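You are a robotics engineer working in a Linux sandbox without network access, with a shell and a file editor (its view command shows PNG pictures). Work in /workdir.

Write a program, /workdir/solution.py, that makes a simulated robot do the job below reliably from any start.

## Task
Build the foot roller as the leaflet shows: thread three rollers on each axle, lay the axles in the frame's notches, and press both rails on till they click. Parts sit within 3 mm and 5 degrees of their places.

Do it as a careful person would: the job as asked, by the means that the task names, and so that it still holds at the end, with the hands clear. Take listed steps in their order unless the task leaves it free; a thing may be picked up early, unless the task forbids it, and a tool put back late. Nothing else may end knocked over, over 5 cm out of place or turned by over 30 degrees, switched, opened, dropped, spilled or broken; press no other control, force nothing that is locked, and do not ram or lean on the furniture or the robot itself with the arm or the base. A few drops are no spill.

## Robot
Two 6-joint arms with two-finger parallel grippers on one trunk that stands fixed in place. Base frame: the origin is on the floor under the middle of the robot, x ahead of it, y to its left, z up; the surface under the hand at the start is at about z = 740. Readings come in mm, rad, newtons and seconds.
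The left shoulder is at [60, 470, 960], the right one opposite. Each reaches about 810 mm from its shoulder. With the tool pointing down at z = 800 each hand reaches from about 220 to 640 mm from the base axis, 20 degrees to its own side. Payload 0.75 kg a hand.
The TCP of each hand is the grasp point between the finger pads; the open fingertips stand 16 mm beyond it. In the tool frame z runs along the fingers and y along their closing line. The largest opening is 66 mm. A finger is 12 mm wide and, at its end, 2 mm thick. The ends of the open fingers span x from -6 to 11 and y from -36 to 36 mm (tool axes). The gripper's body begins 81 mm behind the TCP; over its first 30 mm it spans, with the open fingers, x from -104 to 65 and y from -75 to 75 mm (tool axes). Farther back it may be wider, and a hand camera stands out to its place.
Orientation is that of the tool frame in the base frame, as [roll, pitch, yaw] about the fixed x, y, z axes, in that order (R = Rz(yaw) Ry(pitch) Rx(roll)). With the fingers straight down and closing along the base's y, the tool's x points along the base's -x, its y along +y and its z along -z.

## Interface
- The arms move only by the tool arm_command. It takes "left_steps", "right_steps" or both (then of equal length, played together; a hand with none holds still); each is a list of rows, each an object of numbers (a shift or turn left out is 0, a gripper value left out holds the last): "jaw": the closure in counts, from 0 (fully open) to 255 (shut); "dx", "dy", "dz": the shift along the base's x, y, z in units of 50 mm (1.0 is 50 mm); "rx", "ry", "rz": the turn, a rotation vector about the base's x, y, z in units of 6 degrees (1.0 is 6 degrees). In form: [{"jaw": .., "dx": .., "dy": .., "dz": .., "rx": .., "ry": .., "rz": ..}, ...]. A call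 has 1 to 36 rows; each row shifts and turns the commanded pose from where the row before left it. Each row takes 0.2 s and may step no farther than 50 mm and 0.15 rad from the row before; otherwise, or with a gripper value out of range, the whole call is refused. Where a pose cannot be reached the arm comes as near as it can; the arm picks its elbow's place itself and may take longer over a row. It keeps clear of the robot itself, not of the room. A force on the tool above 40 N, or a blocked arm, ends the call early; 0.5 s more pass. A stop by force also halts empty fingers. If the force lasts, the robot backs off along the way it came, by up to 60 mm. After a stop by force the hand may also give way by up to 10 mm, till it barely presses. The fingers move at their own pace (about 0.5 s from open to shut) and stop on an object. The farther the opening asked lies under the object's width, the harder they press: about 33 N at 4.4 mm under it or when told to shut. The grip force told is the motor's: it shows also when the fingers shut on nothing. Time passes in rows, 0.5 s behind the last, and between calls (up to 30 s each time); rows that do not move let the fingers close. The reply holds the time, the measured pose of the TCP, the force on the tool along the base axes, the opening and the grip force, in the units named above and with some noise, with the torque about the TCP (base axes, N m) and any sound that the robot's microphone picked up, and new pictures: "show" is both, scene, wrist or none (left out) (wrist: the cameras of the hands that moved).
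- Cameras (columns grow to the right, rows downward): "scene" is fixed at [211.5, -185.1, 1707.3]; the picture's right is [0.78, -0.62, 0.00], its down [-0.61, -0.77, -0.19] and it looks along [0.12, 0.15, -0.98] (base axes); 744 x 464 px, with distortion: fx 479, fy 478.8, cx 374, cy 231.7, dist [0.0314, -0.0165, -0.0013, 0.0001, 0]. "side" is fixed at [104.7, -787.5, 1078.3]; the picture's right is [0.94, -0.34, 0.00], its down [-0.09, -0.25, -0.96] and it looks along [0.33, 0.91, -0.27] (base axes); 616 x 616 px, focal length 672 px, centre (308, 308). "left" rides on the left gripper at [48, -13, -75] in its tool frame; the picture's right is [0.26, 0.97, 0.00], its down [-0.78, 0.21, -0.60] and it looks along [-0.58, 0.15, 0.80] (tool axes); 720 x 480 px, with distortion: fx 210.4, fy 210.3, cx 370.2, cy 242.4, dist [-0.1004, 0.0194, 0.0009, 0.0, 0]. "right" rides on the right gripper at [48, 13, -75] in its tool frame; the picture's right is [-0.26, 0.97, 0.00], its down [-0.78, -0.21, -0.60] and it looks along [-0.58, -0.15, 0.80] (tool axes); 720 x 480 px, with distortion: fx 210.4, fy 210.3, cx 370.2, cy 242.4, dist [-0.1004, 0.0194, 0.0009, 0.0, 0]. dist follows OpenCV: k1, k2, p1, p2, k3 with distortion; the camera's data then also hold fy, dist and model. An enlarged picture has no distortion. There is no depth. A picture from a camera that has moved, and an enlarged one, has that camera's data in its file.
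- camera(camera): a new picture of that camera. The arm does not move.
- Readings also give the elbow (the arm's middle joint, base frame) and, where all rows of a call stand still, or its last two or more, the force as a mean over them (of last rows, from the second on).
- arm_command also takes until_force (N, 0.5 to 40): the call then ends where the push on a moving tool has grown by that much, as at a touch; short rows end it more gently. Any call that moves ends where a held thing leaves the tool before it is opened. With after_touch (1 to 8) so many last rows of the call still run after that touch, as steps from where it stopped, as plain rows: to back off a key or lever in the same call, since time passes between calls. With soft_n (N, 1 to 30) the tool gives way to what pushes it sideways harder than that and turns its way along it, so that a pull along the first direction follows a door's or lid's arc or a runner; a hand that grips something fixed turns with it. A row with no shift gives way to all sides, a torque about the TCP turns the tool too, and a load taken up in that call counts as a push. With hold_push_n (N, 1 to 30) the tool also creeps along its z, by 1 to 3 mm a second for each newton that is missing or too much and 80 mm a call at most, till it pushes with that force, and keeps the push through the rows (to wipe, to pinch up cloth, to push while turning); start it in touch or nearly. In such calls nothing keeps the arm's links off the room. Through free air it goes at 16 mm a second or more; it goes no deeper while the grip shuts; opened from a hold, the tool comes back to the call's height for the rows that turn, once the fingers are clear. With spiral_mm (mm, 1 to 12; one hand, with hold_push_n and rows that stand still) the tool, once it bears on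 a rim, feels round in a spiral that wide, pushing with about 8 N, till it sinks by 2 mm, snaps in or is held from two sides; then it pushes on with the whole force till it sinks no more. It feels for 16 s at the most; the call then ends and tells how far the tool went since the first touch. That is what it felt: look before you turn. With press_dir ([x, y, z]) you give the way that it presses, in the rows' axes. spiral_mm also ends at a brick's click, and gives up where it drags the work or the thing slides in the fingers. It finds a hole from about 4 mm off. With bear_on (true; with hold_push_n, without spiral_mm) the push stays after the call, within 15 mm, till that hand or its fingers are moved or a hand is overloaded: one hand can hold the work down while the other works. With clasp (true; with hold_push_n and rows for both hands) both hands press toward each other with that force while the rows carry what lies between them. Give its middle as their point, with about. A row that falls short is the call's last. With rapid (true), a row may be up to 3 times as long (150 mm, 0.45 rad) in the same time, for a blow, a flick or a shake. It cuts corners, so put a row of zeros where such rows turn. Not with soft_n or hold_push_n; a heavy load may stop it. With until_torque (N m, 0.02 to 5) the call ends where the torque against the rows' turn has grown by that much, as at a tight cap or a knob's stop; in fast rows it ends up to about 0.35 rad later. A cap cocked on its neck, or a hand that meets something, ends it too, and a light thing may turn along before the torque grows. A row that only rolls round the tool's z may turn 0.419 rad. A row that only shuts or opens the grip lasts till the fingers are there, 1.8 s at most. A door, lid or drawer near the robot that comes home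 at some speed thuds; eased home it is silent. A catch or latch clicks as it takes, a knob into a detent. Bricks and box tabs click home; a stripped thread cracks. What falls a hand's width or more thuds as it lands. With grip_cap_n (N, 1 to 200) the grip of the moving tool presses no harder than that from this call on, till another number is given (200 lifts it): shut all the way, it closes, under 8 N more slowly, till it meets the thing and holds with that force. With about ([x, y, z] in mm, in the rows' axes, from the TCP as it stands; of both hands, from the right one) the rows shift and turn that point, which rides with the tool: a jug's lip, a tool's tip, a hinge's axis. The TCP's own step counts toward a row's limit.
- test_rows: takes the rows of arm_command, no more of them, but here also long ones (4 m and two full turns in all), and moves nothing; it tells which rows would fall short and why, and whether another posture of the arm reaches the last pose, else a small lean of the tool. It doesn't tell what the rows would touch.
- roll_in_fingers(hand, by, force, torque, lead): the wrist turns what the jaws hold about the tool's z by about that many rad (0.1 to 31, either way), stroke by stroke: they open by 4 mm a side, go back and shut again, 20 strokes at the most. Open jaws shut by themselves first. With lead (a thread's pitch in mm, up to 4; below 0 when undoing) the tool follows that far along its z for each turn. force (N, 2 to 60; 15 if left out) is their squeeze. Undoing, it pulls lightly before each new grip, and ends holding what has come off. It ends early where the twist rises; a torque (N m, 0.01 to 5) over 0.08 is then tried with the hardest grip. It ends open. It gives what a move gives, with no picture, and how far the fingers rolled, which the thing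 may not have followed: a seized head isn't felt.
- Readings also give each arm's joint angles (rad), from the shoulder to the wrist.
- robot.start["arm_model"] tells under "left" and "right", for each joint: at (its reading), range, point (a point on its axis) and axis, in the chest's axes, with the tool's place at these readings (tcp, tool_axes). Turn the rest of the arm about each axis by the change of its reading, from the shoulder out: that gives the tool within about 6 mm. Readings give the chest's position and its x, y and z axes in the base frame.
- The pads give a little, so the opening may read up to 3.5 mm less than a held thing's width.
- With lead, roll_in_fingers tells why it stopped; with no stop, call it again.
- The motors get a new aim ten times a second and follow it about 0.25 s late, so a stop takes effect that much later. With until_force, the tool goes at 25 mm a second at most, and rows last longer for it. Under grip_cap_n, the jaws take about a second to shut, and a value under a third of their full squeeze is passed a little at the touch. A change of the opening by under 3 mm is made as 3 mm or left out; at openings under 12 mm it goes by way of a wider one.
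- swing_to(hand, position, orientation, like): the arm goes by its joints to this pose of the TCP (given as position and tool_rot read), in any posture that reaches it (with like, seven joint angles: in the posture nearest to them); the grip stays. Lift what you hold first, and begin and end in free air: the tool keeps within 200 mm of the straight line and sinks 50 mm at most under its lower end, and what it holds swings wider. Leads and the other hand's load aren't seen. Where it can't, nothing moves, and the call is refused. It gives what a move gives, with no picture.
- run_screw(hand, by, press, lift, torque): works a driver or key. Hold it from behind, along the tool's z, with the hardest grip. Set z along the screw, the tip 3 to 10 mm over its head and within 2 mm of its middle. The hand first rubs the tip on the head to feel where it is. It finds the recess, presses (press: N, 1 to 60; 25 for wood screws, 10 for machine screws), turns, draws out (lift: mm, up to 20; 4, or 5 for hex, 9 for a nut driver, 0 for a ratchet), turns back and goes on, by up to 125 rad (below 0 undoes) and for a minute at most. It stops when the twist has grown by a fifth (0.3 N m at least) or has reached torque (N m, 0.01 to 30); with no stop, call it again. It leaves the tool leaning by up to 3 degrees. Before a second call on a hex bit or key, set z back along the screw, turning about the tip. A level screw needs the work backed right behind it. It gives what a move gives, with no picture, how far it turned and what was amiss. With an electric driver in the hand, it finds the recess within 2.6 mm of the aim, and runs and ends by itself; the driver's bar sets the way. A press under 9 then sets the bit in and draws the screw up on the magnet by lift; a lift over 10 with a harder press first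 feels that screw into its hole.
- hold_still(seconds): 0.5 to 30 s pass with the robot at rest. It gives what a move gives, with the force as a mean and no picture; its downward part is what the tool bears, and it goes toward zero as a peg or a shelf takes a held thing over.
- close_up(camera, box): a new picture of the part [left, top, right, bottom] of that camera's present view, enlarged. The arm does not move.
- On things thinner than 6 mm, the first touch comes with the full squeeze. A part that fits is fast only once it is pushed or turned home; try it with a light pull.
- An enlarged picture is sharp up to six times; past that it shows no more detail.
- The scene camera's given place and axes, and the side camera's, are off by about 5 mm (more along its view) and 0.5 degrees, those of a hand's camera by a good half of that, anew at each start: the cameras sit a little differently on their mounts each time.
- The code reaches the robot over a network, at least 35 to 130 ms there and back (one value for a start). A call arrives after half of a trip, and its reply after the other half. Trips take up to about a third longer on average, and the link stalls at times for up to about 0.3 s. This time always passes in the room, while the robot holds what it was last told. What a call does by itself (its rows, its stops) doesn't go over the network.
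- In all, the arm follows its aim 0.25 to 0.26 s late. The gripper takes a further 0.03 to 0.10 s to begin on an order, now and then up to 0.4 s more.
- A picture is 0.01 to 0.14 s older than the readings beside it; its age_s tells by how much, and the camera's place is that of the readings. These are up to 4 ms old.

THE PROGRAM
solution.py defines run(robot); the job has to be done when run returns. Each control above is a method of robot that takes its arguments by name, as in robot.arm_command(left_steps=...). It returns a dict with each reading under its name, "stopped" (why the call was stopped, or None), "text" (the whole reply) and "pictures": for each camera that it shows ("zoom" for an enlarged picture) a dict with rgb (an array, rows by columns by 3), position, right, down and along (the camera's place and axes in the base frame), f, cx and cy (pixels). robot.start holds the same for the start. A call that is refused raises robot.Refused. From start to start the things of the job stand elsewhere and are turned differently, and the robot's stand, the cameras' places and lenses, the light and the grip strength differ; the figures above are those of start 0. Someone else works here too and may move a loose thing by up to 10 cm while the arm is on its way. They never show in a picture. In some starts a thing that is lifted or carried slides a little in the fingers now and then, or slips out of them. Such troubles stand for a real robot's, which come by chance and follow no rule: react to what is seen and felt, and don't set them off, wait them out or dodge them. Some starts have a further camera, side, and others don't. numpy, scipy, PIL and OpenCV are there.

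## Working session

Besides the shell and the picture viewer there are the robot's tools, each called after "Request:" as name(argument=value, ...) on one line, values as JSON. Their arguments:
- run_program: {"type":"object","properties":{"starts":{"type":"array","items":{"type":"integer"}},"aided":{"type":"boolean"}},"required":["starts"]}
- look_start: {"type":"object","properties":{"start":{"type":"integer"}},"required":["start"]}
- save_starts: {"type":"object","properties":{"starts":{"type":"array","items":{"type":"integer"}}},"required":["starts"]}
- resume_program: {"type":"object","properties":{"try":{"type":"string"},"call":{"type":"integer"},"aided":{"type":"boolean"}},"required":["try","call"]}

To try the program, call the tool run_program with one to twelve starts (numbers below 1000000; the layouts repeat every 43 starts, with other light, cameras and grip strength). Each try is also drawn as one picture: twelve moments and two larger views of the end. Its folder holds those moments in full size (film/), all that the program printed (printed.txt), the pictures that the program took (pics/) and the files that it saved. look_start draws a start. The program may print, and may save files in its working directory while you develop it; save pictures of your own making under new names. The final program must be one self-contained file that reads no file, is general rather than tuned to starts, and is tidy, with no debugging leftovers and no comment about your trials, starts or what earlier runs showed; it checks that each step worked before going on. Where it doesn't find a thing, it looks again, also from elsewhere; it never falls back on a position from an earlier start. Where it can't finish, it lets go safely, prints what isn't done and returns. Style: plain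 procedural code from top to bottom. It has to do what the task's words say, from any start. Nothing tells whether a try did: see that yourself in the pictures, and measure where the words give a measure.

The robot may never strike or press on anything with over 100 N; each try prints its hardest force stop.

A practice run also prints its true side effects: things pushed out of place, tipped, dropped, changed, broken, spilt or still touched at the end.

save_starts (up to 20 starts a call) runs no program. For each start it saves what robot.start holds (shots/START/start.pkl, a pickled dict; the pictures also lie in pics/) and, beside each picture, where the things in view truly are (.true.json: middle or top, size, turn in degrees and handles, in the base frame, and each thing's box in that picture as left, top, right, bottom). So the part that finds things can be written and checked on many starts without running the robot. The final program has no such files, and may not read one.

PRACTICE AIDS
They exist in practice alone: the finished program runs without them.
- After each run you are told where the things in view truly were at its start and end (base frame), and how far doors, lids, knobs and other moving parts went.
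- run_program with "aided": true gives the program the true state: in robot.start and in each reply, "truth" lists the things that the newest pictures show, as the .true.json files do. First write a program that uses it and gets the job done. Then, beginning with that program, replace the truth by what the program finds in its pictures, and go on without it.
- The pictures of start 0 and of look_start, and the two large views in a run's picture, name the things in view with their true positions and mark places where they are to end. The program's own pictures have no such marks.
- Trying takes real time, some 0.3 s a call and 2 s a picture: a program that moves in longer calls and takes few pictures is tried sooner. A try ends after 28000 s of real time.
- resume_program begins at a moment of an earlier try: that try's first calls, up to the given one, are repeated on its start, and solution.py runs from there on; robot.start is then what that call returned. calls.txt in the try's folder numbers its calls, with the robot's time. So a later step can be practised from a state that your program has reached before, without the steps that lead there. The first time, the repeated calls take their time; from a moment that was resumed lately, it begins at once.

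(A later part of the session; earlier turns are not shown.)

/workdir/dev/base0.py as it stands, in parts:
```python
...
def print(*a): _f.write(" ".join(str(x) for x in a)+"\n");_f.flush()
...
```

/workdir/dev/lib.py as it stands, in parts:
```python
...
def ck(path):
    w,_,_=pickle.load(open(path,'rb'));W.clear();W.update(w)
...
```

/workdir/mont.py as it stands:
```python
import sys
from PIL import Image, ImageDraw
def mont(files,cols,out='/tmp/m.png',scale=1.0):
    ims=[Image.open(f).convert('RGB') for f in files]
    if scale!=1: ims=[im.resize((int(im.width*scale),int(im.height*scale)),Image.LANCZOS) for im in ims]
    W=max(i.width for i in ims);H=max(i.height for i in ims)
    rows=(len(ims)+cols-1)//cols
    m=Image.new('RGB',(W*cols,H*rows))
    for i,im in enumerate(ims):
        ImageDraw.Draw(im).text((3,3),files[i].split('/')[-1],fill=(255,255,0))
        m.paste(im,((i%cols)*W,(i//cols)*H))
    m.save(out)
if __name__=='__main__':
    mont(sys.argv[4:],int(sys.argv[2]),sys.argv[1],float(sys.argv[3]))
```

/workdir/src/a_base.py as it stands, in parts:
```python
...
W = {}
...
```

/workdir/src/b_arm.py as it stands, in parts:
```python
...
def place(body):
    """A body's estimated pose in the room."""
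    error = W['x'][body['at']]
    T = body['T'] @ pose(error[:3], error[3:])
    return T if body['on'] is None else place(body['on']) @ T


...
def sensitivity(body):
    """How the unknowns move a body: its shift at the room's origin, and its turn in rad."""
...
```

```bash
cd /workdir && ls runs/028_start19/pics | head -8; sed -n '/^ 59 PLAN/,/^208/p' runs/028_start19/out.txt | grep look | sed -E 's/\*fin:[0-9]+\/[0-9]+ //g; s/(rac|fra|sta|rai|axl):[0-9]+\/[0-9]+ ?//g' | cut -c1-150; sed -n '/^258 CKPT/,/^272/p' runs/028_start19/out.txt | cut -c1-150
```

```text
000_left.json
000_left.png
000_right.json
000_right.png
000_scene.json
000_scene.png
000_side.json
000_side.png
 63 look 18 left f210 kno:8/8 kno:20/20 smo:16/16 kno:12/12 kno:27/27 rib:7/11 rib:3/3 rib:7/8 rib:3/6
 65 look 19 left f210 kno:7/8 kno:19/19 smo:11/11 kno:12/12 kno:38/38 rib:8/12 rib:4/4 rib:2/2 rib:7/7
 72 look 20 scene f1685 kno:3/3 kno:46/46 smo:14/14 kno:45/45 *kno:5/5
 73 look 21 left f210 kno:1/3 smo:12/13 kno:7/7 *kno:42/45 rib:8/10 rib:3/3 rib:7/7
 75 look 22 scene f1751 kno:45/45 smo:8/8 kno:47/47 *kno:4/4
 76 look 23 left f210 smo:10/12 kno:3/3 *kno:42/45 rib:1/1 rib:7/7
 84 look 24 left f210 smo:17/17 kno:6/6 kno:41/41 rib:3/3 rib:4/4 rib:4/4 rib:5/5
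 88 look 25 left f210 kno:7/7 
 95 look 26 left f210 kno:9/9 kno:8/10 kno:3/4 kno:14/14 rib:7/8 rib:6/6
 99 look 27 left f210 kno:28/28 kno:18/20 smo:36/36 kno:2/2
102 look 28 left f210 kno:10/10 kno:17/18 smo:44/46
113 look 29 scene f1622 kno:3/3
114 look 30 left f210 kno:12/13 kno:7/8 *smo:47/56 kno:6/7 kno:11/11 rib:3/3 rib:6/6
117 look 31 scene f1694 kno:12/12
118 look 32 left f210 kno:10/10 kno:9/10 *smo:44/56 kno:2/2 kno:4/4 rib:8/8 rib:6/6
123 look 33 left f210 kno:11/13 kno:14/14 smo:35/37 kno:7/9 kno:10/10 rib:6/7 rib:6/6
127 look 34 left f210 kno:0/3 smo:15/15 kno:1/1 kno:15/15 rib:11/11
135 look 35 left f210 kno:0/2 smo:9/9 kno:31/31 rib:8/8 rib:3/5
139 look 36 left f210 kno:19/19 kno:10/10 smo:41/41 kno:12/14 kno:10/10 rib:6/6 rib:1/9 rib:5/5
141 look 37 left f210 kno:12/13 kno:9/9 smo:41/41 kno:10/11 kno:15/15 rib:10/10 rib:0/14 rib:6/6
151 look 38 scene f1663 kno:32/32 smo:45/45 kno:12/23 kno:6/7
152 look 39 left f210 smo:21/21 *rib:13/13
154 look 40 scene f1739 kno:29/29 smo:47/47 kno:19/19 kno:6/8
155 look 41 left f210 smo:3/3 kno:11/11 *rib:14/15
160 look 42 left f210 kno:7/7 smo:24/24 kno:20/20 rib:6/6 rib:6/6
164 look 43 left f210 smo:15/16 rib:8/8 
172 look 44 left f210 kno:9/9 kno:9/11 smo:32/32 kno:6/9 kno:5/5 rib:15/16 rib:6/6
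176 look 45 left f210 kno:25/25 kno:9/9 smo:41/41 kno:30/30 kno:6/6 rib:0/2 rib:3/3 rib:5/5
179 look 46 left f210 kno:27/27 kno:24/24 smo:55/55 kno:35/35 kno:10/12 rib:6/7 rib:6/6
186 look 47 scene f1623 smo:1/4
187 look 48 left f210 kno:15/15 kno:6/6 *kno:39/41 kno:4/4 rib:16/17 rib:7/7
190 look 49 scene f1695 kno:11/11
191 look 50 left f210 kno:10/11 kno:12/12 smo:18/19 *kno:41/41 rib:4/4 rib:7/7
197 look 51 left f210 kno:13/13 kno:15/16 smo:23/23 kno:42/42 kno:1/1 rib:14/16 rib:7/7
201 look 52 left f210 kno:12/12 rib:8/8 
208 look 53 left f210 kno:7/8 kno:15/15 smo:16/16 kno:31/32 kno:17/17 rib:10/12 rib:3/4 rib:0/12 rib:8/8
258 CKPT thread cpu 30
262 look 65 left f210 *fin:16/16 *fin:12/13 rac:48/48 fra:49/52 rai:27/27 rib:8/8
266 push -29.0 [-1.7 -0.5 -1.3 -0.5 0.4 -0.2]
267 push -25.0 [-2.5 -0.1 -0.5 0.1 0.3 0.2]
268 push -23.0 [-4.9 -1.1 -1.1 0.2 0.4 -0.2]
271 look 66 left f210 *fin:32/37 *fin:36/37 rac:39/40 fra:32/33 kno:8/9 kno:10/11 smo:2/2 kno:15/15 kno:28/28 rib:19/24 rib:1/1 rib:7/8 rib:8/8 axl:3/
271 TRUE ribbed [472.0, 105.0, 768.0] -90.0 90 est-true [-7.5 -0.5 -0.1] hd -0.1 pitch 0.2
271 TRUE knobbly [426.0, 105.0, 768.0] -90.0 90 est-true [-7.2 -0.4 -0.3] hd -0.1 pitch 0.2
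271 TRUE ribbed [380.0, 105.0, 768.0] -90.0 90 est-true [-6.5 -0.4 -0.4] hd -0.1 pitch 0.2
271 TROUBLE the rollers did not close up | close_up_row < skewer < thread_axles
271 CKPT trouble cpu 31
273 errors left [ 0.4 -0.2 -0. -0.8 1.5 0.1] [ 0.1 0.6 -1. -1. ] [ 2.4 -0. -1.3] [ 2.5 -1.6 1.5 -0.3 0.4 -0. ]
273 errors right [-0.8 -0.1 -0.2 2.9 1.9 0.2] [-0.5 -0.7 6.7 9.2] [ 0.9 -1.4 -1.3] [ 1.8 0.3 -6.4 0.4 0.1 -0.3]
273 CKPT thread cpu 31
273 PLAN axle cost 8.2 take right[ 353. -321. 767. -1. 0. 3.] off -28 put left[ 233. 105. 776. -180. 0. 0.] off 28 give right[ 376. -160. 869. 0. 50. 
276 look 67 right f210 *fin:31/31 *fin:34/35 fra:59/62 sta:67/80 rai:7/12 axl:23/32 axl:48/55
278 look 68 right f210 *fin:30/31 *fin:31/35 fra:37/41 sta:75/91 rai:2/3 axl:13/32 axl:56/63
280 grasp right axle miss [0.7 0.3 0.1] gap 6.6
284 look 69 scene f1597 *fin:11/14 *fin:2/2 rac:109/118 fra:89/92 rai:79/79 kno:32/33 kno:19/23 smo:28/28 kno:30/30 kno:17/18 rib:10/10 axl:6/13 *axl:
285 look 70 right f210 *fin:10/16 *fin:20/26 rac:57/59 fra:44/49 rai:17/18 kno:1/1 kno:1/1 smo:0/1 kno:12/12 kno:12/12 rib:10/10 rib:8/9 rib:4/4 axl:2
285 TRUE axle [403.0, -3.0, 860.0] -91.0 91 est-true [-3.7 -0.4 0.1] hd -3.1 pitch 0.9
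289 look 71 left f210 *fin:29/37 *fin:21/36 *fin:13/18 *fin:5/5 rac:16/16 fra:96/99 kno:11/11 kno:9/9 smo:22/22 kno:20/21 rib:8/8 axl:1/1 *axl:28/55
291 look 72 left f210 *fin:32/37 *fin:18/36 *fin:17/25 *fin:7/7 rac:23/29 fra:99/103 kno:4/4 kno:16/17 smo:19/19 kno:22/25 rib:7/8 axl:3/4 *axl:23/64
293 grasp left axle miss [0.1 0.4 0. ] gap 6.6
296 look 73 right f210 *fin:3/3 *fin:6/8 *fin:13/16 *fin:28/34 rac:52/53 fra:86/86 rai:32/49 kno:9/9 kno:1/1 smo:9/14 kno:13/14 kno:8/8 rib:8/8 rib:5/
300 post [ 304.4 -177.4 892.6 95.3 0. -38. ] 3.6
302 look 74 right f697 *fin:18/28 *fin:11/16 *fin:11/68 *fin:42/51 rac:47/47 kno:1/1 kno:18/18 kno:17/25 rib:22/32 rib:4/13 rib:3/4 axl:7/10 *axl:26/9
303 look 75 scene f1642 *fin:5/8 rac:77/77 rai:47/59 rai:2/3 kno:3/3 kno:25/25 kno:13/14 rib:10/10 axl:6/7 *axl:16/16
304 look 76 left f210 *fin:20/32 *fin:12/14 rac:47/48 fra:16/16 rai:22/31 rai:31/36 rib:14/19 *axl:34/57
304 TRUE axle [269.0, 108.0, 824.0] -92.0 91 est-true [-4.3 0. -1.9] hd -179.9 pitch -0.4
307 look 77 right f742 *fin:25/28 *fin:10/10 *fin:2/36 *fin:24/30 rac:71/71 fra:8/19 kno:3/3 kno:27/28 kno:21/26 rib:29/36 rib:8/14 rib:7/8 axl:6/10 *
308 look 78 scene f1727 *fin:8/9 rac:75/75 rai:53/63 rai:6/7 kno:1/1 kno:22/22 kno:19/20 axl:6/7 *axl:9/14
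309 look 79 left f210 *fin:27/32 *fin:14/14 rac:76/77 fra:2/2 rai:23/27 rai:29/29 rib:19/22 *axl:29/59
309 TRUE axle [269.0, 106.0, 770.0] -93.0 91 est-true [-4.1 -0.5 -1.3] hd 179.8 pitch 0.6
310 over 0 [-0.1 0.3 0.2 0.2 -0.3 -0.1]
311 x -96 [ 0.8 -0.2 -1. -0.1 0.1 -0.1] [-6.1 10.8 2.2]
312 x -81 [-0.3 0.1 -0.7 -0.1 0. -0. ] [-7. 10.9 1.8]
313 x -66 [-0.9 0.4 0.7 -0.2 0.1 -0.1] [-7. 10.1 1.6]
314 x -50 [ 0.4 0.1 0.3 -0. 0.1 0.1] [-7. 9.6 2.5]
315 x -35 [-0.2 0.3 -0.5 0.2 0.2 0.3] [-7.8 10.9 2.3]
316 x -20 [-1.3 0.2 -0.6 -0.1 0.1 -0. ] [-8.1 10.5 3.2]
317 x -5 [-0.3 -0.1 0.5 -0.1 -0.1 -0.3] [-9.3 10.8 2.4]
320 look 80 left f210 *fin:36/38 *fin:25/37 *fin:0/3 rac:22/23 fra:85/87 sta:3/3 rai:10/12 kno:13/16 smo:13/14 kno:23/28 kno:28/28 rib:2/2 rib:15/19 r
320 TRUE axle [376.0, 105.0, 767.0] -90.0 90 est-true [-1.9 -0.4 0.5] hd -0.1 pitch 0.2
320 TRUE ribbed [472.0, 105.0, 768.0] -90.0 90 est-true [-7.4 -0.6 -0.1] hd -0.1 pitch 0.2
320 TRUE knobbly [426.0, 105.0, 768.0] -90.0 90 est-true [-6. -0.5 -0.3] hd -0.1 pitch 0.2
320 TRUE ribbed [380.0, 105.0, 768.0] -90.0 90 est-true [-3.9 -0.4 -0.5] hd -0.1 pitch 0.2
320 CKPT thread cpu 35
325 look 81 left f210 *fin:13/16 *fin:14/15 rac:61/61 fra:56/58 rai:21/21 kno:4/4 kno:2/2 rib:12/12 axl:1/1
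329 push -40.0 [-0.3 -0.2 -1.5 -0.1 -0.1 -0.1]
330 push -36.0 [-0.7 0.1 -0.4 -0.1 0. -0. ]
331 push -34.0 [-0.5 -0.6 0.6 -0.1 -0. -0. ]
334 look 82 left f210 *fin:32/37 *fin:28/37 rac:38/38 fra:33/34 kno:6/6 kno:7/7 smo:2/2 kno:15/16 kno:21/21 rib:16/19 rib:6/6 rib:5/6 axl:5/6 axl:2/5
334 TRUE axle [427.0, 105.0, 767.0] -90.0 90 est-true [-4.6 -0.5 0.7] hd -0.1 pitch 0.2
334 TRUE ribbed [472.0, 105.0, 768.0] -90.0 90 est-true [-7.1 -0.6 -0.1] hd -0.1 pitch 0.2
334 TRUE knobbly [426.0, 105.0, 768.0] -90.0 90 est-true [-6. -0.5 -0.3] hd -0.1 pitch 0.2
334 TRUE ribbed [380.0, 105.0, 768.0] -90.0 90 est-true [-3.8 -0.4 -0.5] hd -0.1 pitch 0.2
334 CKPT thread cpu 36
338 look 83 left f210 *fin:16/16 *fin:13/14 rac:50/50 fra:45/48 rai:9/9 kno:7/7 axl:2/3
342 push -29.0 [-1.2 -1.2 -1.1 -0.3 0.1 0.1]
343 push -25.0 [-2.8 -0.5 -1.3 -0.3 0.2 -0.1]
344 push -23.0 [-4.8 -0.2 -1.4 0.4 0.6 -0.1]
347 look 84 left f210 *fin:28/37 *fin:33/37 rac:53/53 fra:13/14 kno:5/5 kno:13/13 kno:12/12 rib:8/8 rib:8/8 rib:5/5 axl:3/3 axl:6/6
347 TRUE ribbed [472.0, 175.0, 768.0] -90.0 90 est-true [-7.2 -0.6 -0.2] hd -0.1 pitch 0.2
347 TRUE knobbly [426.0, 175.0, 768.0] -90.0 90 est-true [-7.2 -0.5 -0.4] hd -0.1 pitch 0.2
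347 TRUE ribbed [380.0, 175.0, 768.0] -90.0 90 est-true [-6.2 -0.4 -0.5] hd -0.1 pitch 0.2
347 TROUBLE the rollers did not close up | close_up_row < skewer < thread_axles
347 CKPT trouble cpu 36
349 errors left [ 0.4 -0.2 0. -0.8 1.5 0.1] [ 0.1 0.5 -1.9 0.5] [ 2.2 -0.1 -1.7] [ 2.5 -1.6 1.4 -0.3 0.3 0. ]
349 errors right [-0.8 -0.1 -0.2 2.9 2. 0.2] [-0.6 -0.9 -2.9 5.6] [ 1.3 -1.6 -2.1] [ 1.7 0.3 -6.6 0.3 0.1 -0.3]
349 CKPT thread cpu 36
349 PLAN axle cost 9.4 take right[ 348. -360. 766. -1. 0. 1.] off -28 put left[ 233. 175. 776. -180. 0. 0.] off 28 give right[ 376. -163. 871. 0. 50. 
352 look 85 right f210 *fin:30/33 *fin:33/34 fra:46/48 sta:77/86 axl:42/46
354 look 86 right f210 *fin:30/33 *fin:32/34 fra:35/35 sta:94/101 axl:47/56
356 grasp right axle miss [0.3 0.3 0.5] gap 4.7
360 look 87 scene f1598 *fin:3/13 *fin:3/5 rac:120/136 fra:90/92 rai:84/84 kno:21/21 kno:23/23 smo:20/20 kno:32/32 kno:19/22 rib:9/9 rib:10/10 rib:1/2
361 look 88 right f210 *fin:14/18 *fin:15/18 rac:63/64 fra:43/49 rai:22/23 kno:1/1 smo:1/2 kno:11/13 kno:5/7 rib:10/10 rib:6/8 rib:3/3 *axl:11/25 axl:
361 TRUE axle [400.0, -8.0, 864.0] -92.0 90 est-true [-2.9 10.9 -9.5] hd -0.0 pitch 0.0
365 look 89 left f210 *fin:30/37 *fin:25/38 *fin:14/21 *fin:2/2 rac:11/14 fra:98/106 sta:2/2 kno:10/10 kno:9/9 smo:23/23 kno:18/21 kno:12/14 rib:4/4 r
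367 look 90 left f210 *fin:28/37 *fin:27/38 *fin:16/25 *fin:5/7 rac:25/27 fra:96/112 sta:2/2 kno:5/5 kno:17/18 smo:19/19 kno:24/26 kno:0/2 rib:8/8 *ax
373 grasp left axle miss [ 1.8 -0.6 -2.1] gap 0.0
374 TROUBLE the axle did not come between the fingers | grasp < hand_over < fetch < skewer < thread_axles
374 CKPT trouble cpu 39
377 errors left [ 0.4 -0.2 0. -0.8 1.5 0.1] [ 0.1 0.5 -1.8 1.7] [ 2.2 -0. -1.6] [ 2.5 -1.6 1.4 -0.3 0.3 0. ]
377 errors right [-0.8 -0.1 -0.1 2.9 2. 0.2] [-0.6 -1.3 -3.3 5.2] [ 1.4 -1.6 -1.8] [ 1.8 0.3 -6.7 0.3 0.1 -0.3]
377 CKPT thread cpu 39
377 PLAN axle cost 6.2 take right[ 277. -411. 953. 1. -0. 2.] off -28 put left[ 233. 175. 776. -180. 0. 0.] off 28 give right[ 376. -163. 871. 0. 50. 
379 look 91 scene f1607 *fin:11/15 *fin:2/3 rac:104/104 fra:97/104 rai:79/79 kno:33/33 kno:23/23 smo:30/30 kno:39/40 kno:26/26 rib:9/9 rib:10/10 rib:2
380 look 92 right f210 *fin:10/17 *fin:13/15 rac:61/62 fra:55/56 rai:22/24 kno:2/2 smo:1/1 kno:16/16 kno:6/7 rib:8/8 rib:8/9 rib:5/5 *axl:17/25 axl:2/
380 TRUE axle [402.0, -18.0, 867.0] -93.0 93 est-true [-3. 8.9 -8.4] hd 0.2 pitch -1.3
384 look 93 left f210 *fin:30/37 *fin:29/38 *fin:12/17 *fin:3/3 rac:10/14 fra:92/100 kno:10/10 kno:10/10 smo:20/20 kno:19/20 kno:11/11 rib:4/4 rib:2/2
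386 look 94 left f210 *fin:29/37 *fin:29/38 *fin:14/20 rac:25/27 fra:99/108 kno:6/6 kno:16/17 smo:21/21 kno:22/25 kno:3/4 rib:8/8 *axl:0/66 axl:4/5
393 grasp left axle miss [ 4.3 2.7 -0.9] gap 0.0
394 TROUBLE the axle did not come between the fingers | grasp < hand_over < fetch < skewer < thread_axles
394 CKPT trouble cpu 41
397 errors left [ 0.4 -0.2 0. -0.8 1.5 0.1] [ 0.1 0.5 -1.8 1.7] [ 2.1 -0. -1.6] [ 2.6 -1.6 1.4 -0.3 0.3 0. ]
397 errors right [-0.8 -0.1 -0.1 2.9 2. 0.3] [-0.5 -1.3 -3.3 4.4] [ 1.5 -1.6 -1.9] [ 1.8 0.3 -6.7 0.3 0.1 -0.3]
397 CKPT thread cpu 41
397 PLAN axle cost 6.2 take right[ 283. -413. 960. 0. -0. 0.] off -28 put left[ 233. 175. 776. -180. 0. 0.] off 28 give right[ 376. -163. 871. 0. 50. 
399 look 95 scene f1597 *fin:7/13 *fin:1/2 rac:103/105 fra:82/91 rai:92/92 kno:33/33 kno:25/25 smo:27/27 kno:41/42 kno:24/24 rib:9/9 rib:10/10 rib:3/3
400 look 96 right f210 *fin:15/17 *fin:10/15 rac:63/64 fra:31/37 rai:21/23 kno:2/2 smo:2/3 kno:11/12 kno:6/7 rib:12/12 rib:6/7 rib:3/4 *axl:8/24 axl:2
400 TRUE axle [396.0, -18.0, 870.0] -97.0 102 est-true [ -1.5 13.9 -12.1] hd -0.1 pitch -1.1
404 look 97 left f210 *fin:30/37 *fin:27/38 *fin:15/17 rac:9/13 fra:89/101 kno:10/10 kno:10/10 smo:22/22 kno:19/21 kno:11/11 rib:5/5 rib:2/2 rib:8/9 *
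406 look 98 left f210 *fin:29/37 *fin:21/38 *fin:16/21 *fin:0/1 rac:24/28 fra:91/112 kno:4/4 kno:15/17 smo:20/20 kno:22/25 kno:2/3 rib:8/8 *axl:3/65 a
409 grasp left axle miss [0.5 0.5 0.3] gap 0.0
410 TROUBLE the axle did not come between the fingers | grasp < hand_over < fetch < skewer < thread_axles
410 CKPT trouble cpu 43
413 errors left [ 0.4 -0.2 0. -0.8 1.5 0.1] [ 0.1 0.5 -1.4 2.2] [ 2.1 0. -1.6] [ 2.6 -1.6 1.4 -0.3 0.3 0. ]
413 errors right [-0.8 -0.1 -0.1 2.9 2. 0.3] [-0.5 -1.3 -3.7 3.7] [ 1.6 -1.6 -1.9] [ 1.8 0.3 -6.7 0.3 0.1 -0.3]
413 CKPT thread cpu 43
413 PLAN axle cost 6.2 take right[ 286. -413. 962. -0. -1. -0.] off -28 put left[ 233. 175. 776. -180. 0. 0.] off 28 give right[ 376. -163. 871. 0. 50
415 look 99 scene f1597 *fin:9/13 *fin:3/4 rac:103/105 fra:83/96 rai:95/95 kno:33/33 kno:25/25 smo:27/27 kno:39/39 kno:24/24 rib:9/9 rib:10/10 rib:3/3
416 look 100 right f210 *fin:16/17 *fin:10/13 rac:61/63 fra:27/36 rai:17/19 kno:2/2 smo:0/2 kno:13/13 kno:5/6 rib:12/12 rib:6/7 rib:4/4 *axl:8/25 axl:
416 TRUE axle [395.0, -15.0, 869.0] -96.0 102 est-true [ -1.4 13. -11.5] hd 0.3 pitch -1.1
417 look 101 scene f1597 *fin:7/13 *fin:1/2 rac:126/131 fra:80/93 rai:96/96 kno:33/33 kno:25/25 smo:27/27 kno:38/38 kno:24/24 rib:9/9 rib:10/10 rib:4/
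417 look 102 right f210 *fin:16/17 *fin:10/13 rac:61/63 fra:27/36 rai:17/19 kno:2/2 smo:0/2 kno:15/15 kno:5/6 rib:12/12 rib:6/7 rib:4/4 *axl:18/27 axl
417 TRUE axle [395.0, -15.0, 869.0] -96.0 102 est-true [-1.3 6.1 -5.4] hd -11.1 pitch 8.4
421 look 103 left f210 *fin:30/37 *fin:18/31 *fin:14/18 *fin:2/2 rac:9/10 fra:96/101 sta:1/1 rai:2/2 kno:11/11 kno:9/9 smo:23/23 kno:22/22 kno:14/14 r
424 look 104 left f210 *fin:29/37 *fin:26/34 *fin:22/26 *fin:3/3 rac:23/27 fra:95/101 kno:5/5 kno:16/17 smo:20/20 kno:25/28 kno:4/4 rib:8/8 *axl:2/63 
427 grasp left axle miss [ 1. 0.8 -0.9] gap 6.6
430 look 105 right f210 *fin:2/2 *fin:8/10 *fin:13/18 *fin:31/34 rac:57/57 fra:67/70 rai:55/56 kno:14/14 smo:5/11 kno:17/18 kno:8/8 rib:9/9 rib:0/1 ri
434 post [ 314.3 -105.8 892.4 97.3 0. -38. ] 3.5
436 look 106 right f698 *fin:16/27 *fin:14/17 *fin:6/72 *fin:33/54 rac:56/56 rib:17/28 *axl:29/101 axl:5/10
437 look 107 scene f1673 *fin:6/7 rac:69/69 kno:1/1 rib:3/3 *axl:15/15 axl:7/7
438 look 108 left f210 *fin:19/32 *fin:12/14 rac:61/63 fra:3/3 rai:11/12 rai:14/19 kno:1/1 *axl:34/55 axl:0/1
438 TRUE axle [268.0, 181.0, 822.0] 97.0 91 est-true [-3.8 -0.6 -2.2] hd 179.6 pitch 1.1
442 look 109 right f737 *fin:21/26 *fin:11/12 *fin:5/39 *fin:6/32 rac:49/50 kno:1/2 rib:23/30 *axl:49/120 axl:7/11
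443 look 110 scene f1761 *fin:6/8 rac:74/74 *axl:10/17 axl:6/8
444 look 111 left f210 *fin:26/32 *fin:14/14 rac:63/67 rai:8/9 rai:13/13 *axl:42/64
444 TRUE axle [269.0, 175.0, 769.0] 87.0 90 est-true [-4. 0.2 0.7] hd 179.6 pitch 1.3
448 over 0 [ 0.1 0.2 -0. -0.1 -0.1 0.1]
449 x -96 [-0.2 -0.2 -0.2 0.1 -0.2 -0. ] [-6. 8.7 2.6]
450 x -81 [-0.8 -0.5 -0.2 0.2 0.1 -0.2] [-6.7 8. 1.5]
451 x -66 [ 0.7 0. -0.5 0.1 0.1 -0.2] [-7.3 6.8 1.2]
452 x -50 [ 2.6 0.5 -0.8 -0.5 -0.1 0.3] [-8.3 10. 4. ]
453 x -35 [-2. 0.4 0.2 0.1 0. 0.3] [-7.9 10.7 2.8]
454 x -20 [ 1.2 0.2 0.6 -0.1 0.1 -0. ] [-11. 10.2 6.4]
455 x -5 [ 4.4 -0. -0.4 -0.4 -0.3 -0.1] [-15.1 13. 9.3]
458 look 112 left f210 *fin:38/38 *fin:37/37 *fin:0/5 rac:42/42 fra:40/41 rai:13/15 rai:4/4 kno:4/5 smo:15/15 kno:16/16 kno:16/18 rib:11/11 rib:10/10 
458 TRUE axle [369.0, 175.0, 767.0] 90.0 90 est-true [-0.8 -0.1 0.4] hd -0.2 pitch 0.2
458 TRUE ribbed [472.0, 175.0, 768.0] -90.0 90 est-true [-5.5 -0.5 -0.2] hd -0.1 pitch 0.2
458 TRUE knobbly [426.0, 175.0, 768.0] -90.0 90 est-true [-4.2 -0.5 -0.5] hd -0.1 pitch 0.2
458 TRUE ribbed [380.0, 175.0, 768.0] -90.0 90 est-true [-3.4 -0.4 -0.6] hd -0.1 pitch 0.3
458 CKPT thread cpu 49
463 look 113 left f210 *fin:15/16 *fin:14/14 rac:61/61 fra:45/46 kno:8/8 axl:5/5 axl:2/3
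468 push -40.0 [-0.1 0.1 -1.9 -0.3 0.4 0.2]
469 push -36.0 [ 0.5 -0.4 -0.3 -0. 0.1 0.1]
470 push -34.0 [-0. -0.3 -0.2 -0. -0.1 -0.2]
473 look 114 left f210 *fin:26/37 *fin:35/37 rac:53/53 fra:13/13 kno:4/4 kno:12/12 kno:8/8 rib:6/6 rib:5/5 rib:3/4 axl:4/4 axl:3/4 axl:3/4
473 TRUE axle [428.0, 175.0, 767.0] 90.0 90 est-true [-4.3 -0.4 0.6] hd -0.1 pitch 0.2
473 TRUE ribbed [472.0, 175.0, 768.0] -90.0 90 est-true [-5.5 -0.5 -0.2] hd -0.1 pitch 0.2
473 TRUE knobbly [426.0, 175.0, 768.0] -90.0 90 est-true [-4.3 -0.5 -0.5] hd -0.1 pitch 0.2
473 TRUE ribbed [380.0, 175.0, 768.0] -90.0 90 est-true [-3.4 -0.4 -0.6] hd -0.1 pitch 0.3
473 CKPT lay cpu 49
473 PLAN axle cost 8.0 take left[504. 174. 775. -0. 0. 12.] off 34 put right[ 501. -175. 785. 2. -0. 24.] off 0 give left[449. 89. 868. -20. -38. 12.]
477 look 115 left f210 *fin:37/37 *fin:25/37 rac:45/48 fra:10/10 kno:23/24 kno:18/21 smo:22/22 kno:1/1 kno:18/21 rib:5/5 axl:2/4 axl:0/4
479 look 116 left f210 *fin:37/37 *fin:31/37 rac:37/37 fra:1/1 kno:5/5 kno:22/25 smo:7/7 kno:27/31 rib:10/10 axl:0/3
483 grasp left axle miss [-0.6 0.6 -0.7] gap 38.6
487 look 117 scene f1558 *fin:8/9 *fin:19/21 rac:112/114 fra:172/177 rai:152/153 rai:56/60 smo:1/1 kno:16/16 *kno:15/19 *rib:17/17 *rib:10/20 *axl:8/8
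488 look 118 left f210 *fin:26/28 *fin:17/29 *fin:2/3 *fin:2/2 rac:38/40 fra:42/56 sta:11/12 rai:34/37 rai:44/45 kno:9/9 smo:3/3 kno:25/26 *kno:43/50 
488 TRUE axle [334.0, 0.0, 861.0] -106.0 89 est-true [-3.5 -0.3 -0.7] hd -19.3 pitch 1.2
491 look 119 right f210 *fin:3/4 *fin:19/19 *fin:30/32 *fin:18/35 rac:53/53 fra:70/75 rai:33/33 rai:2/4 smo:0/2 kno:6/6 *kno:9/12 *rib:8/8 *rib:11/13 
494 look 120 right f210 *fin:4/4 *fin:24/27 *fin:34/35 *fin:21/34 rac:49/49 fra:78/81 rai:5/10 smo:3/5 kno:8/8 *kno:16/23 *rib:26/26 *rib:14/17 *axl:0
499 grasp right axle miss [0.1 0.2 0.3] gap 38.2
502 look 121 left f210 *fin:35/36 *fin:35/38 *fin:1/2 *fin:21/22 rac:52/55 fra:112/117 sta:10/10 rai:16/24 rai:7/9 kno:12/13 smo:7/7 kno:20/20 *kno:14
505 post [407.7 106.4 903.8 -86.5 0. -38. ] 3.5
507 look 122 left f716 *fin:30/48 *fin:89/95 *fin:28/38 *fin:9/14 fra:207/213 sta:34/34 rai:5/5 *kno:22/28 *rib:33/35 *rib:15/25 *axl:0/5
508 look 123 scene f1677 *fin:12/12 *fin:9/9 *fin:6/7 rac:21/21 fra:163/170 sta:89/90 kno:2/2 smo:3/3 kno:12/12 *kno:9/10 *rib:39/49 *axl:9/9
509 look 124 right f210 *fin:21/28 *fin:23/26 rac:19/19 fra:75/82 sta:50/57 rai:21/21 rai:1/2 *kno:29/35 *rib:25/36 *rib:38/44 *axl:0/1
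509 TRUE axle [420.0, -197.0, 825.0] 89.0 91 est-true [-3.1 0.3 0.2] hd 179.8 pitch -2.3
516 look 125 left f691 *fin:18/40 *fin:79/85 *fin:28/37 *fin:10/10 fra:216/220 sta:11/11 rai:42/42 *kno:24/30 *rib:29/36 *rib:25/39 *axl:0/5
517 look 126 scene f1701 *fin:11/11 *fin:11/15 *fin:11/12 rac:25/25 fra:180/188 sta:89/89 kno:3/3 smo:5/5 kno:19/19 *kno:13/14 *rib:46/50 *axl:9/10 ax
518 look 127 right f210 *fin:23/28 *fin:22/26 rac:17/17 fra:88/97 sta:55/62 rai:32/32 kno:2/2 smo:3/3 kno:1/1 *kno:28/37 *rib:25/35 *rib:37/44 *axl:0/
518 TRUE axle [415.0, -181.0, 807.0] 93.0 89 est-true [-3.1 -0. 0.3] hd -177.7 pitch 0.8
523 over 30 [ 0.9 -0.6 -1.1 -0.1 0.1 0. ]
527 look 128 left f694 *fin:15/34 *fin:70/76 *fin:26/37 *fin:6/8 fra:162/188 sta:34/34 rai:49/49 *kno:17/29 *rib:10/37 *rib:11/31 *axl:0/15
528 look 129 scene f1731 *fin:13/13 *fin:8/14 *fin:8/9 rac:26/26 fra:187/193 sta:82/82 kno:3/3 smo:7/7 kno:22/22 *kno:10/14 *rib:28/50 *axl:2/9 axl:8/
529 look 130 right f210 *fin:24/28 *fin:24/27 rac:32/34 fra:109/120 sta:63/66 rai:12/12 kno:2/2 *kno:26/36 *rib:3/37 *rib:20/44 *axl:0/1
529 TRUE axle [416.0, -178.0, 792.0] 86.0 99 est-true [-3. 0.4 -1.3] hd -177.3 pitch -0.9
534 over 13 [ 0.7 0.7 1.1 0. -0. 0.1]
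535 down 7 [ 0.3 -1.3 9.6 0. -0.2 0.2] [-14. -9.6 7. ]
536 down 3 [-0.1 -0.9 8.2 -0.7 -0.1 0.2] [ 3.1 2.3 13.7]
537 down 0 [ 0. -1. 5.5 -0.4 0.4 0.1] [ 1.9 0.4 22.2]
538 look 131 left f702 *fin:14/32 *fin:69/74 *fin:24/37 *fin:5/7 fra:171/198 sta:36/36 rai:49/50 *kno:17/30 *rib:13/34 *rib:23/34 *axl:1/11
539 look 132 scene f1734 *fin:13/13 *fin:0/13 *fin:0/9 rac:27/27 fra:189/196 sta:82/82 rai:3/3 kno:3/3 smo:7/7 kno:22/22 *kno:13/15 *rib:28/41 *axl:1/
540 look 133 right f210 *fin:23/27 *fin:18/24 rac:0/28 fra:5/119 sta:18/68 rai:0/9 *kno:37/46 *rib:14/37 *rib:34/42
540 TRUE axle [414.0, -178.0, 779.0] 92.0 90 est-true [-3.3 0.6 8.4] hd -177.5 pitch -3.2
540 sits [[ 72.8 0.8 12. ] [-77. 0.9 3.7]]
544 look 134 left f698 *fin:12/32 *fin:69/77 *fin:29/40 *fin:10/12 fra:137/186 sta:38/38 rai:50/50 *kno:34/40 *rib:21/33 *rib:25/29 *axl:4/10
545 look 135 scene f1723 *fin:13/13 *fin:8/15 *fin:11/11 rac:25/25 fra:171/191 sta:85/85 kno:3/3 smo:5/5 kno:22/22 *kno:16/16 *rib:44/51 *axl:6/10 axl
546 look 136 right f210 *fin:22/26 *fin:20/24 rac:28/29 fra:101/118 sta:63/67 rai:19/19 *kno:37/47 *rib:24/36 *rib:37/40
546 TRUE axle [417.0, -179.0, 792.0] 94.0 89 est-true [-3.2 0.2 -0.2] hd -177.2 pitch 0.9
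551 over 13 [ 0.3 0.8 0.6 0.1 -0.2 -0. ]
552 down 7 [ 0.6 0.7 7.9 0.1 -0. -0.3] [ 0.4 -0.1 2.8]
553 down 3 [-1. -0.1 4.4 0.1 -0.1 -0. ] [-14.7 -8.9 3.2]
554 down 0 [ 0.4 -0.2 0.4 -0. -0.1 0.1] [-1.6 -0.5 4.7]
555 look 137 left f707 *fin:11/26 *fin:66/71 *fin:22/37 *fin:10/12 fra:124/158 sta:39/40 rai:47/47 *kno:18/25 *rib:20/33 *rib:19/37 *axl:1/1
556 look 138 scene f1752 *fin:11/11 *fin:9/15 *fin:10/10 rac:27/27 fra:190/197 sta:82/82 rai:1/1 kno:2/2 smo:4/4 kno:19/19 *kno:13/15 *rib:28/39 *axl:
557 look 139 right f210 *fin:21/26 *fin:20/24 rac:21/21 fra:97/126 sta:62/67 rai:8/8 *kno:36/47 *rib:26/36 *rib:36/40
557 TRUE axle [416.0, -179.0, 779.0] 93.0 90 est-true [-3.1 0.4 0.4] hd -177.2 pitch -0.3
557 sits [[ 72.6 -0.5 0.3] [-77.4 0.2 -0.6]]
560 look 140 left f711 *fin:10/36 *fin:69/73 *fin:26/34 *fin:19/21 fra:128/157 sta:43/46 rai:44/44 kno:30/39 rib:29/53 rib:16/38
561 look 141 scene f1746 *fin:11/12 *fin:17/17 *fin:12/18 rac:27/27 fra:207/215 sta:98/98 rai:3/3 kno:3/3 smo:6/6 kno:20/20 kno:28/28 rib:5/10 rib:28/
562 look 142 right f210 *fin:32/33 *fin:34/34 rac:17/17 fra:135/136 sta:44/49 rai:21/21 kno:1/1 smo:6/6 kno:21/23 rib:23/32 rib:27/30
562 TRUE knobbly [418.0, -178.0, 778.0] 93.0 90 est-true [-3.2 -0.1 0.3] hd -177.0 pitch -0.2
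562 TRUE ribbed [464.0, -175.0, 778.0] 93.0 90 est-true [-3.7 -0.4 0.2] hd -177.0 pitch -0.2
562 TRUE ribbed [372.0, -180.0, 778.0] 93.0 90 est-true [-3.7 -0.3 -0.2] hd -177.0 pitch -0.3
562 TRUE axle [416.0, -178.0, 779.0] 93.0 90 est-true [-3.2 -0. -0.9] hd -177.0 pitch -0.3
562 TRUE frame [416.0, -123.0, 766.0] -87.0 0 est-true [-3.7 -0.4 0.5] hd -86.9 pitch 0.1
562 sits [[ 72.6 0.3 -1.2] [-77.4 0.6 -1.8]]
562 CKPT lay cpu 60
562 PLAN axle cost 3.0 take right[385. -8. 776. -0. 12. -12.] off 0 put right[371. -83. 788. 3. -12. -12.] off 0
567 look 143 right f210 *fin:27/33 *fin:27/33 rac:64/64 fra:61/65 sta:0/1 kno:20/22 kno:19/19 smo:22/23 kno:33/34 kno:8/8 rib:0/1 rib:5/6 rib:8/8 axl:
569 look 144 right f210 *fin:23/33 *fin:29/33 rac:63/63 fra:60/69 kno:15/19 kno:21/21 smo:29/32 kno:48/51 kno:9/9 rib:1/1 rib:11/11 axl:3/7
571 grasp right axle miss [-0. -0.5 0.8] gap 37.4
572 STOP stopped in row 6 (right hand): the held thing left the tool; the commanded pose is now the measured one
573 TROUBLE the axle slipped out of the fingers | command < drive < move < fetch < seat < lay_axles
573 CKPT trouble cpu 63
573 END cpu 63
```

```bash
cd /workdir && python3 - <<'E'
exec(open('dev/lib.py').read())
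for f in ('ck_thread_24','ck_thread_166','ck_thread_304'):
    ck('runs/028_start5/%s.pkl'%f)
    for r in W['rails']:
        S=sensitivity(r)-sensitivity(W['frame']);T=place(r)
        print(f,T[:3,3],np.sqrt(np.diag(W['P'][r['at'],r['at']])))
E
grep -E "look [1-8] " runs/028_start5/out.txt | sed -E 's/(\*fin|kno|rib|smo):[0-9]+\/[0-9]+ ?//g'; python3 mont.py /tmp/m.png 2 0.7 runs/028_start5/look00{1,2,5,7}.jpg
```

```text
ck_thread_24 [332.53 -14.39 740.07] [1.78 1.74 0.28 0.05 0.1  0.28]
ck_thread_24 [381.36  65.09 740.15] [1.76 1.77 0.29 0.05 0.1  0.27]
ck_thread_166 [332.89 -15.24 740.08] [1.7  1.7  0.26 0.05 0.1  0.26]
ck_thread_166 [381.68  64.08 740.37] [1.7  1.71 0.23 0.05 0.09 0.25]
ck_thread_304 [333.08 -15.64 740.15] [1.64 1.65 0.23 0.05 0.09 0.23]
ck_thread_304 [381.82  63.63 740.37] [1.66 1.67 0.2  0.05 0.08 0.23]
  8 look 1 left f210 rac:55/66 fra:60/60 rai:24/38 rai:28/37 
 10 look 2 left f210 rac:73/78 fra:59/60 rai:12/18 
 12 look 3 left f210 rac:51/52 fra:102/107 sta:12/19 rai:11/13 axl:5/11 axl:20/22 axl:9/10
 14 look 4 left f210 rac:51/54 fra:74/77 rai:28/37 rai:26/27 
 17 look 5 right f210 rac:10/11 fra:86/89 sta:55/62 rai:40/45 rai:18/32 axl:26/29 axl:35/40 axl:25/28
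 19 look 6 right f210 rac:42/43 fra:101/111 sta:60/69 rai:21/33 rai:17/45 axl:35/39 axl:43/51 axl:1/39
 21 look 7 right f210 rac:26/26 fra:94/99 sta:64/69 rai:31/34 rai:27/40 axl:25/29 axl:40/45 axl:13/31
 23 look 8 right f210 fra:55/56 sta:75/85 rai:35/35 rai:4/11 axl:26/35 axl:44/48 axl:25/33
```

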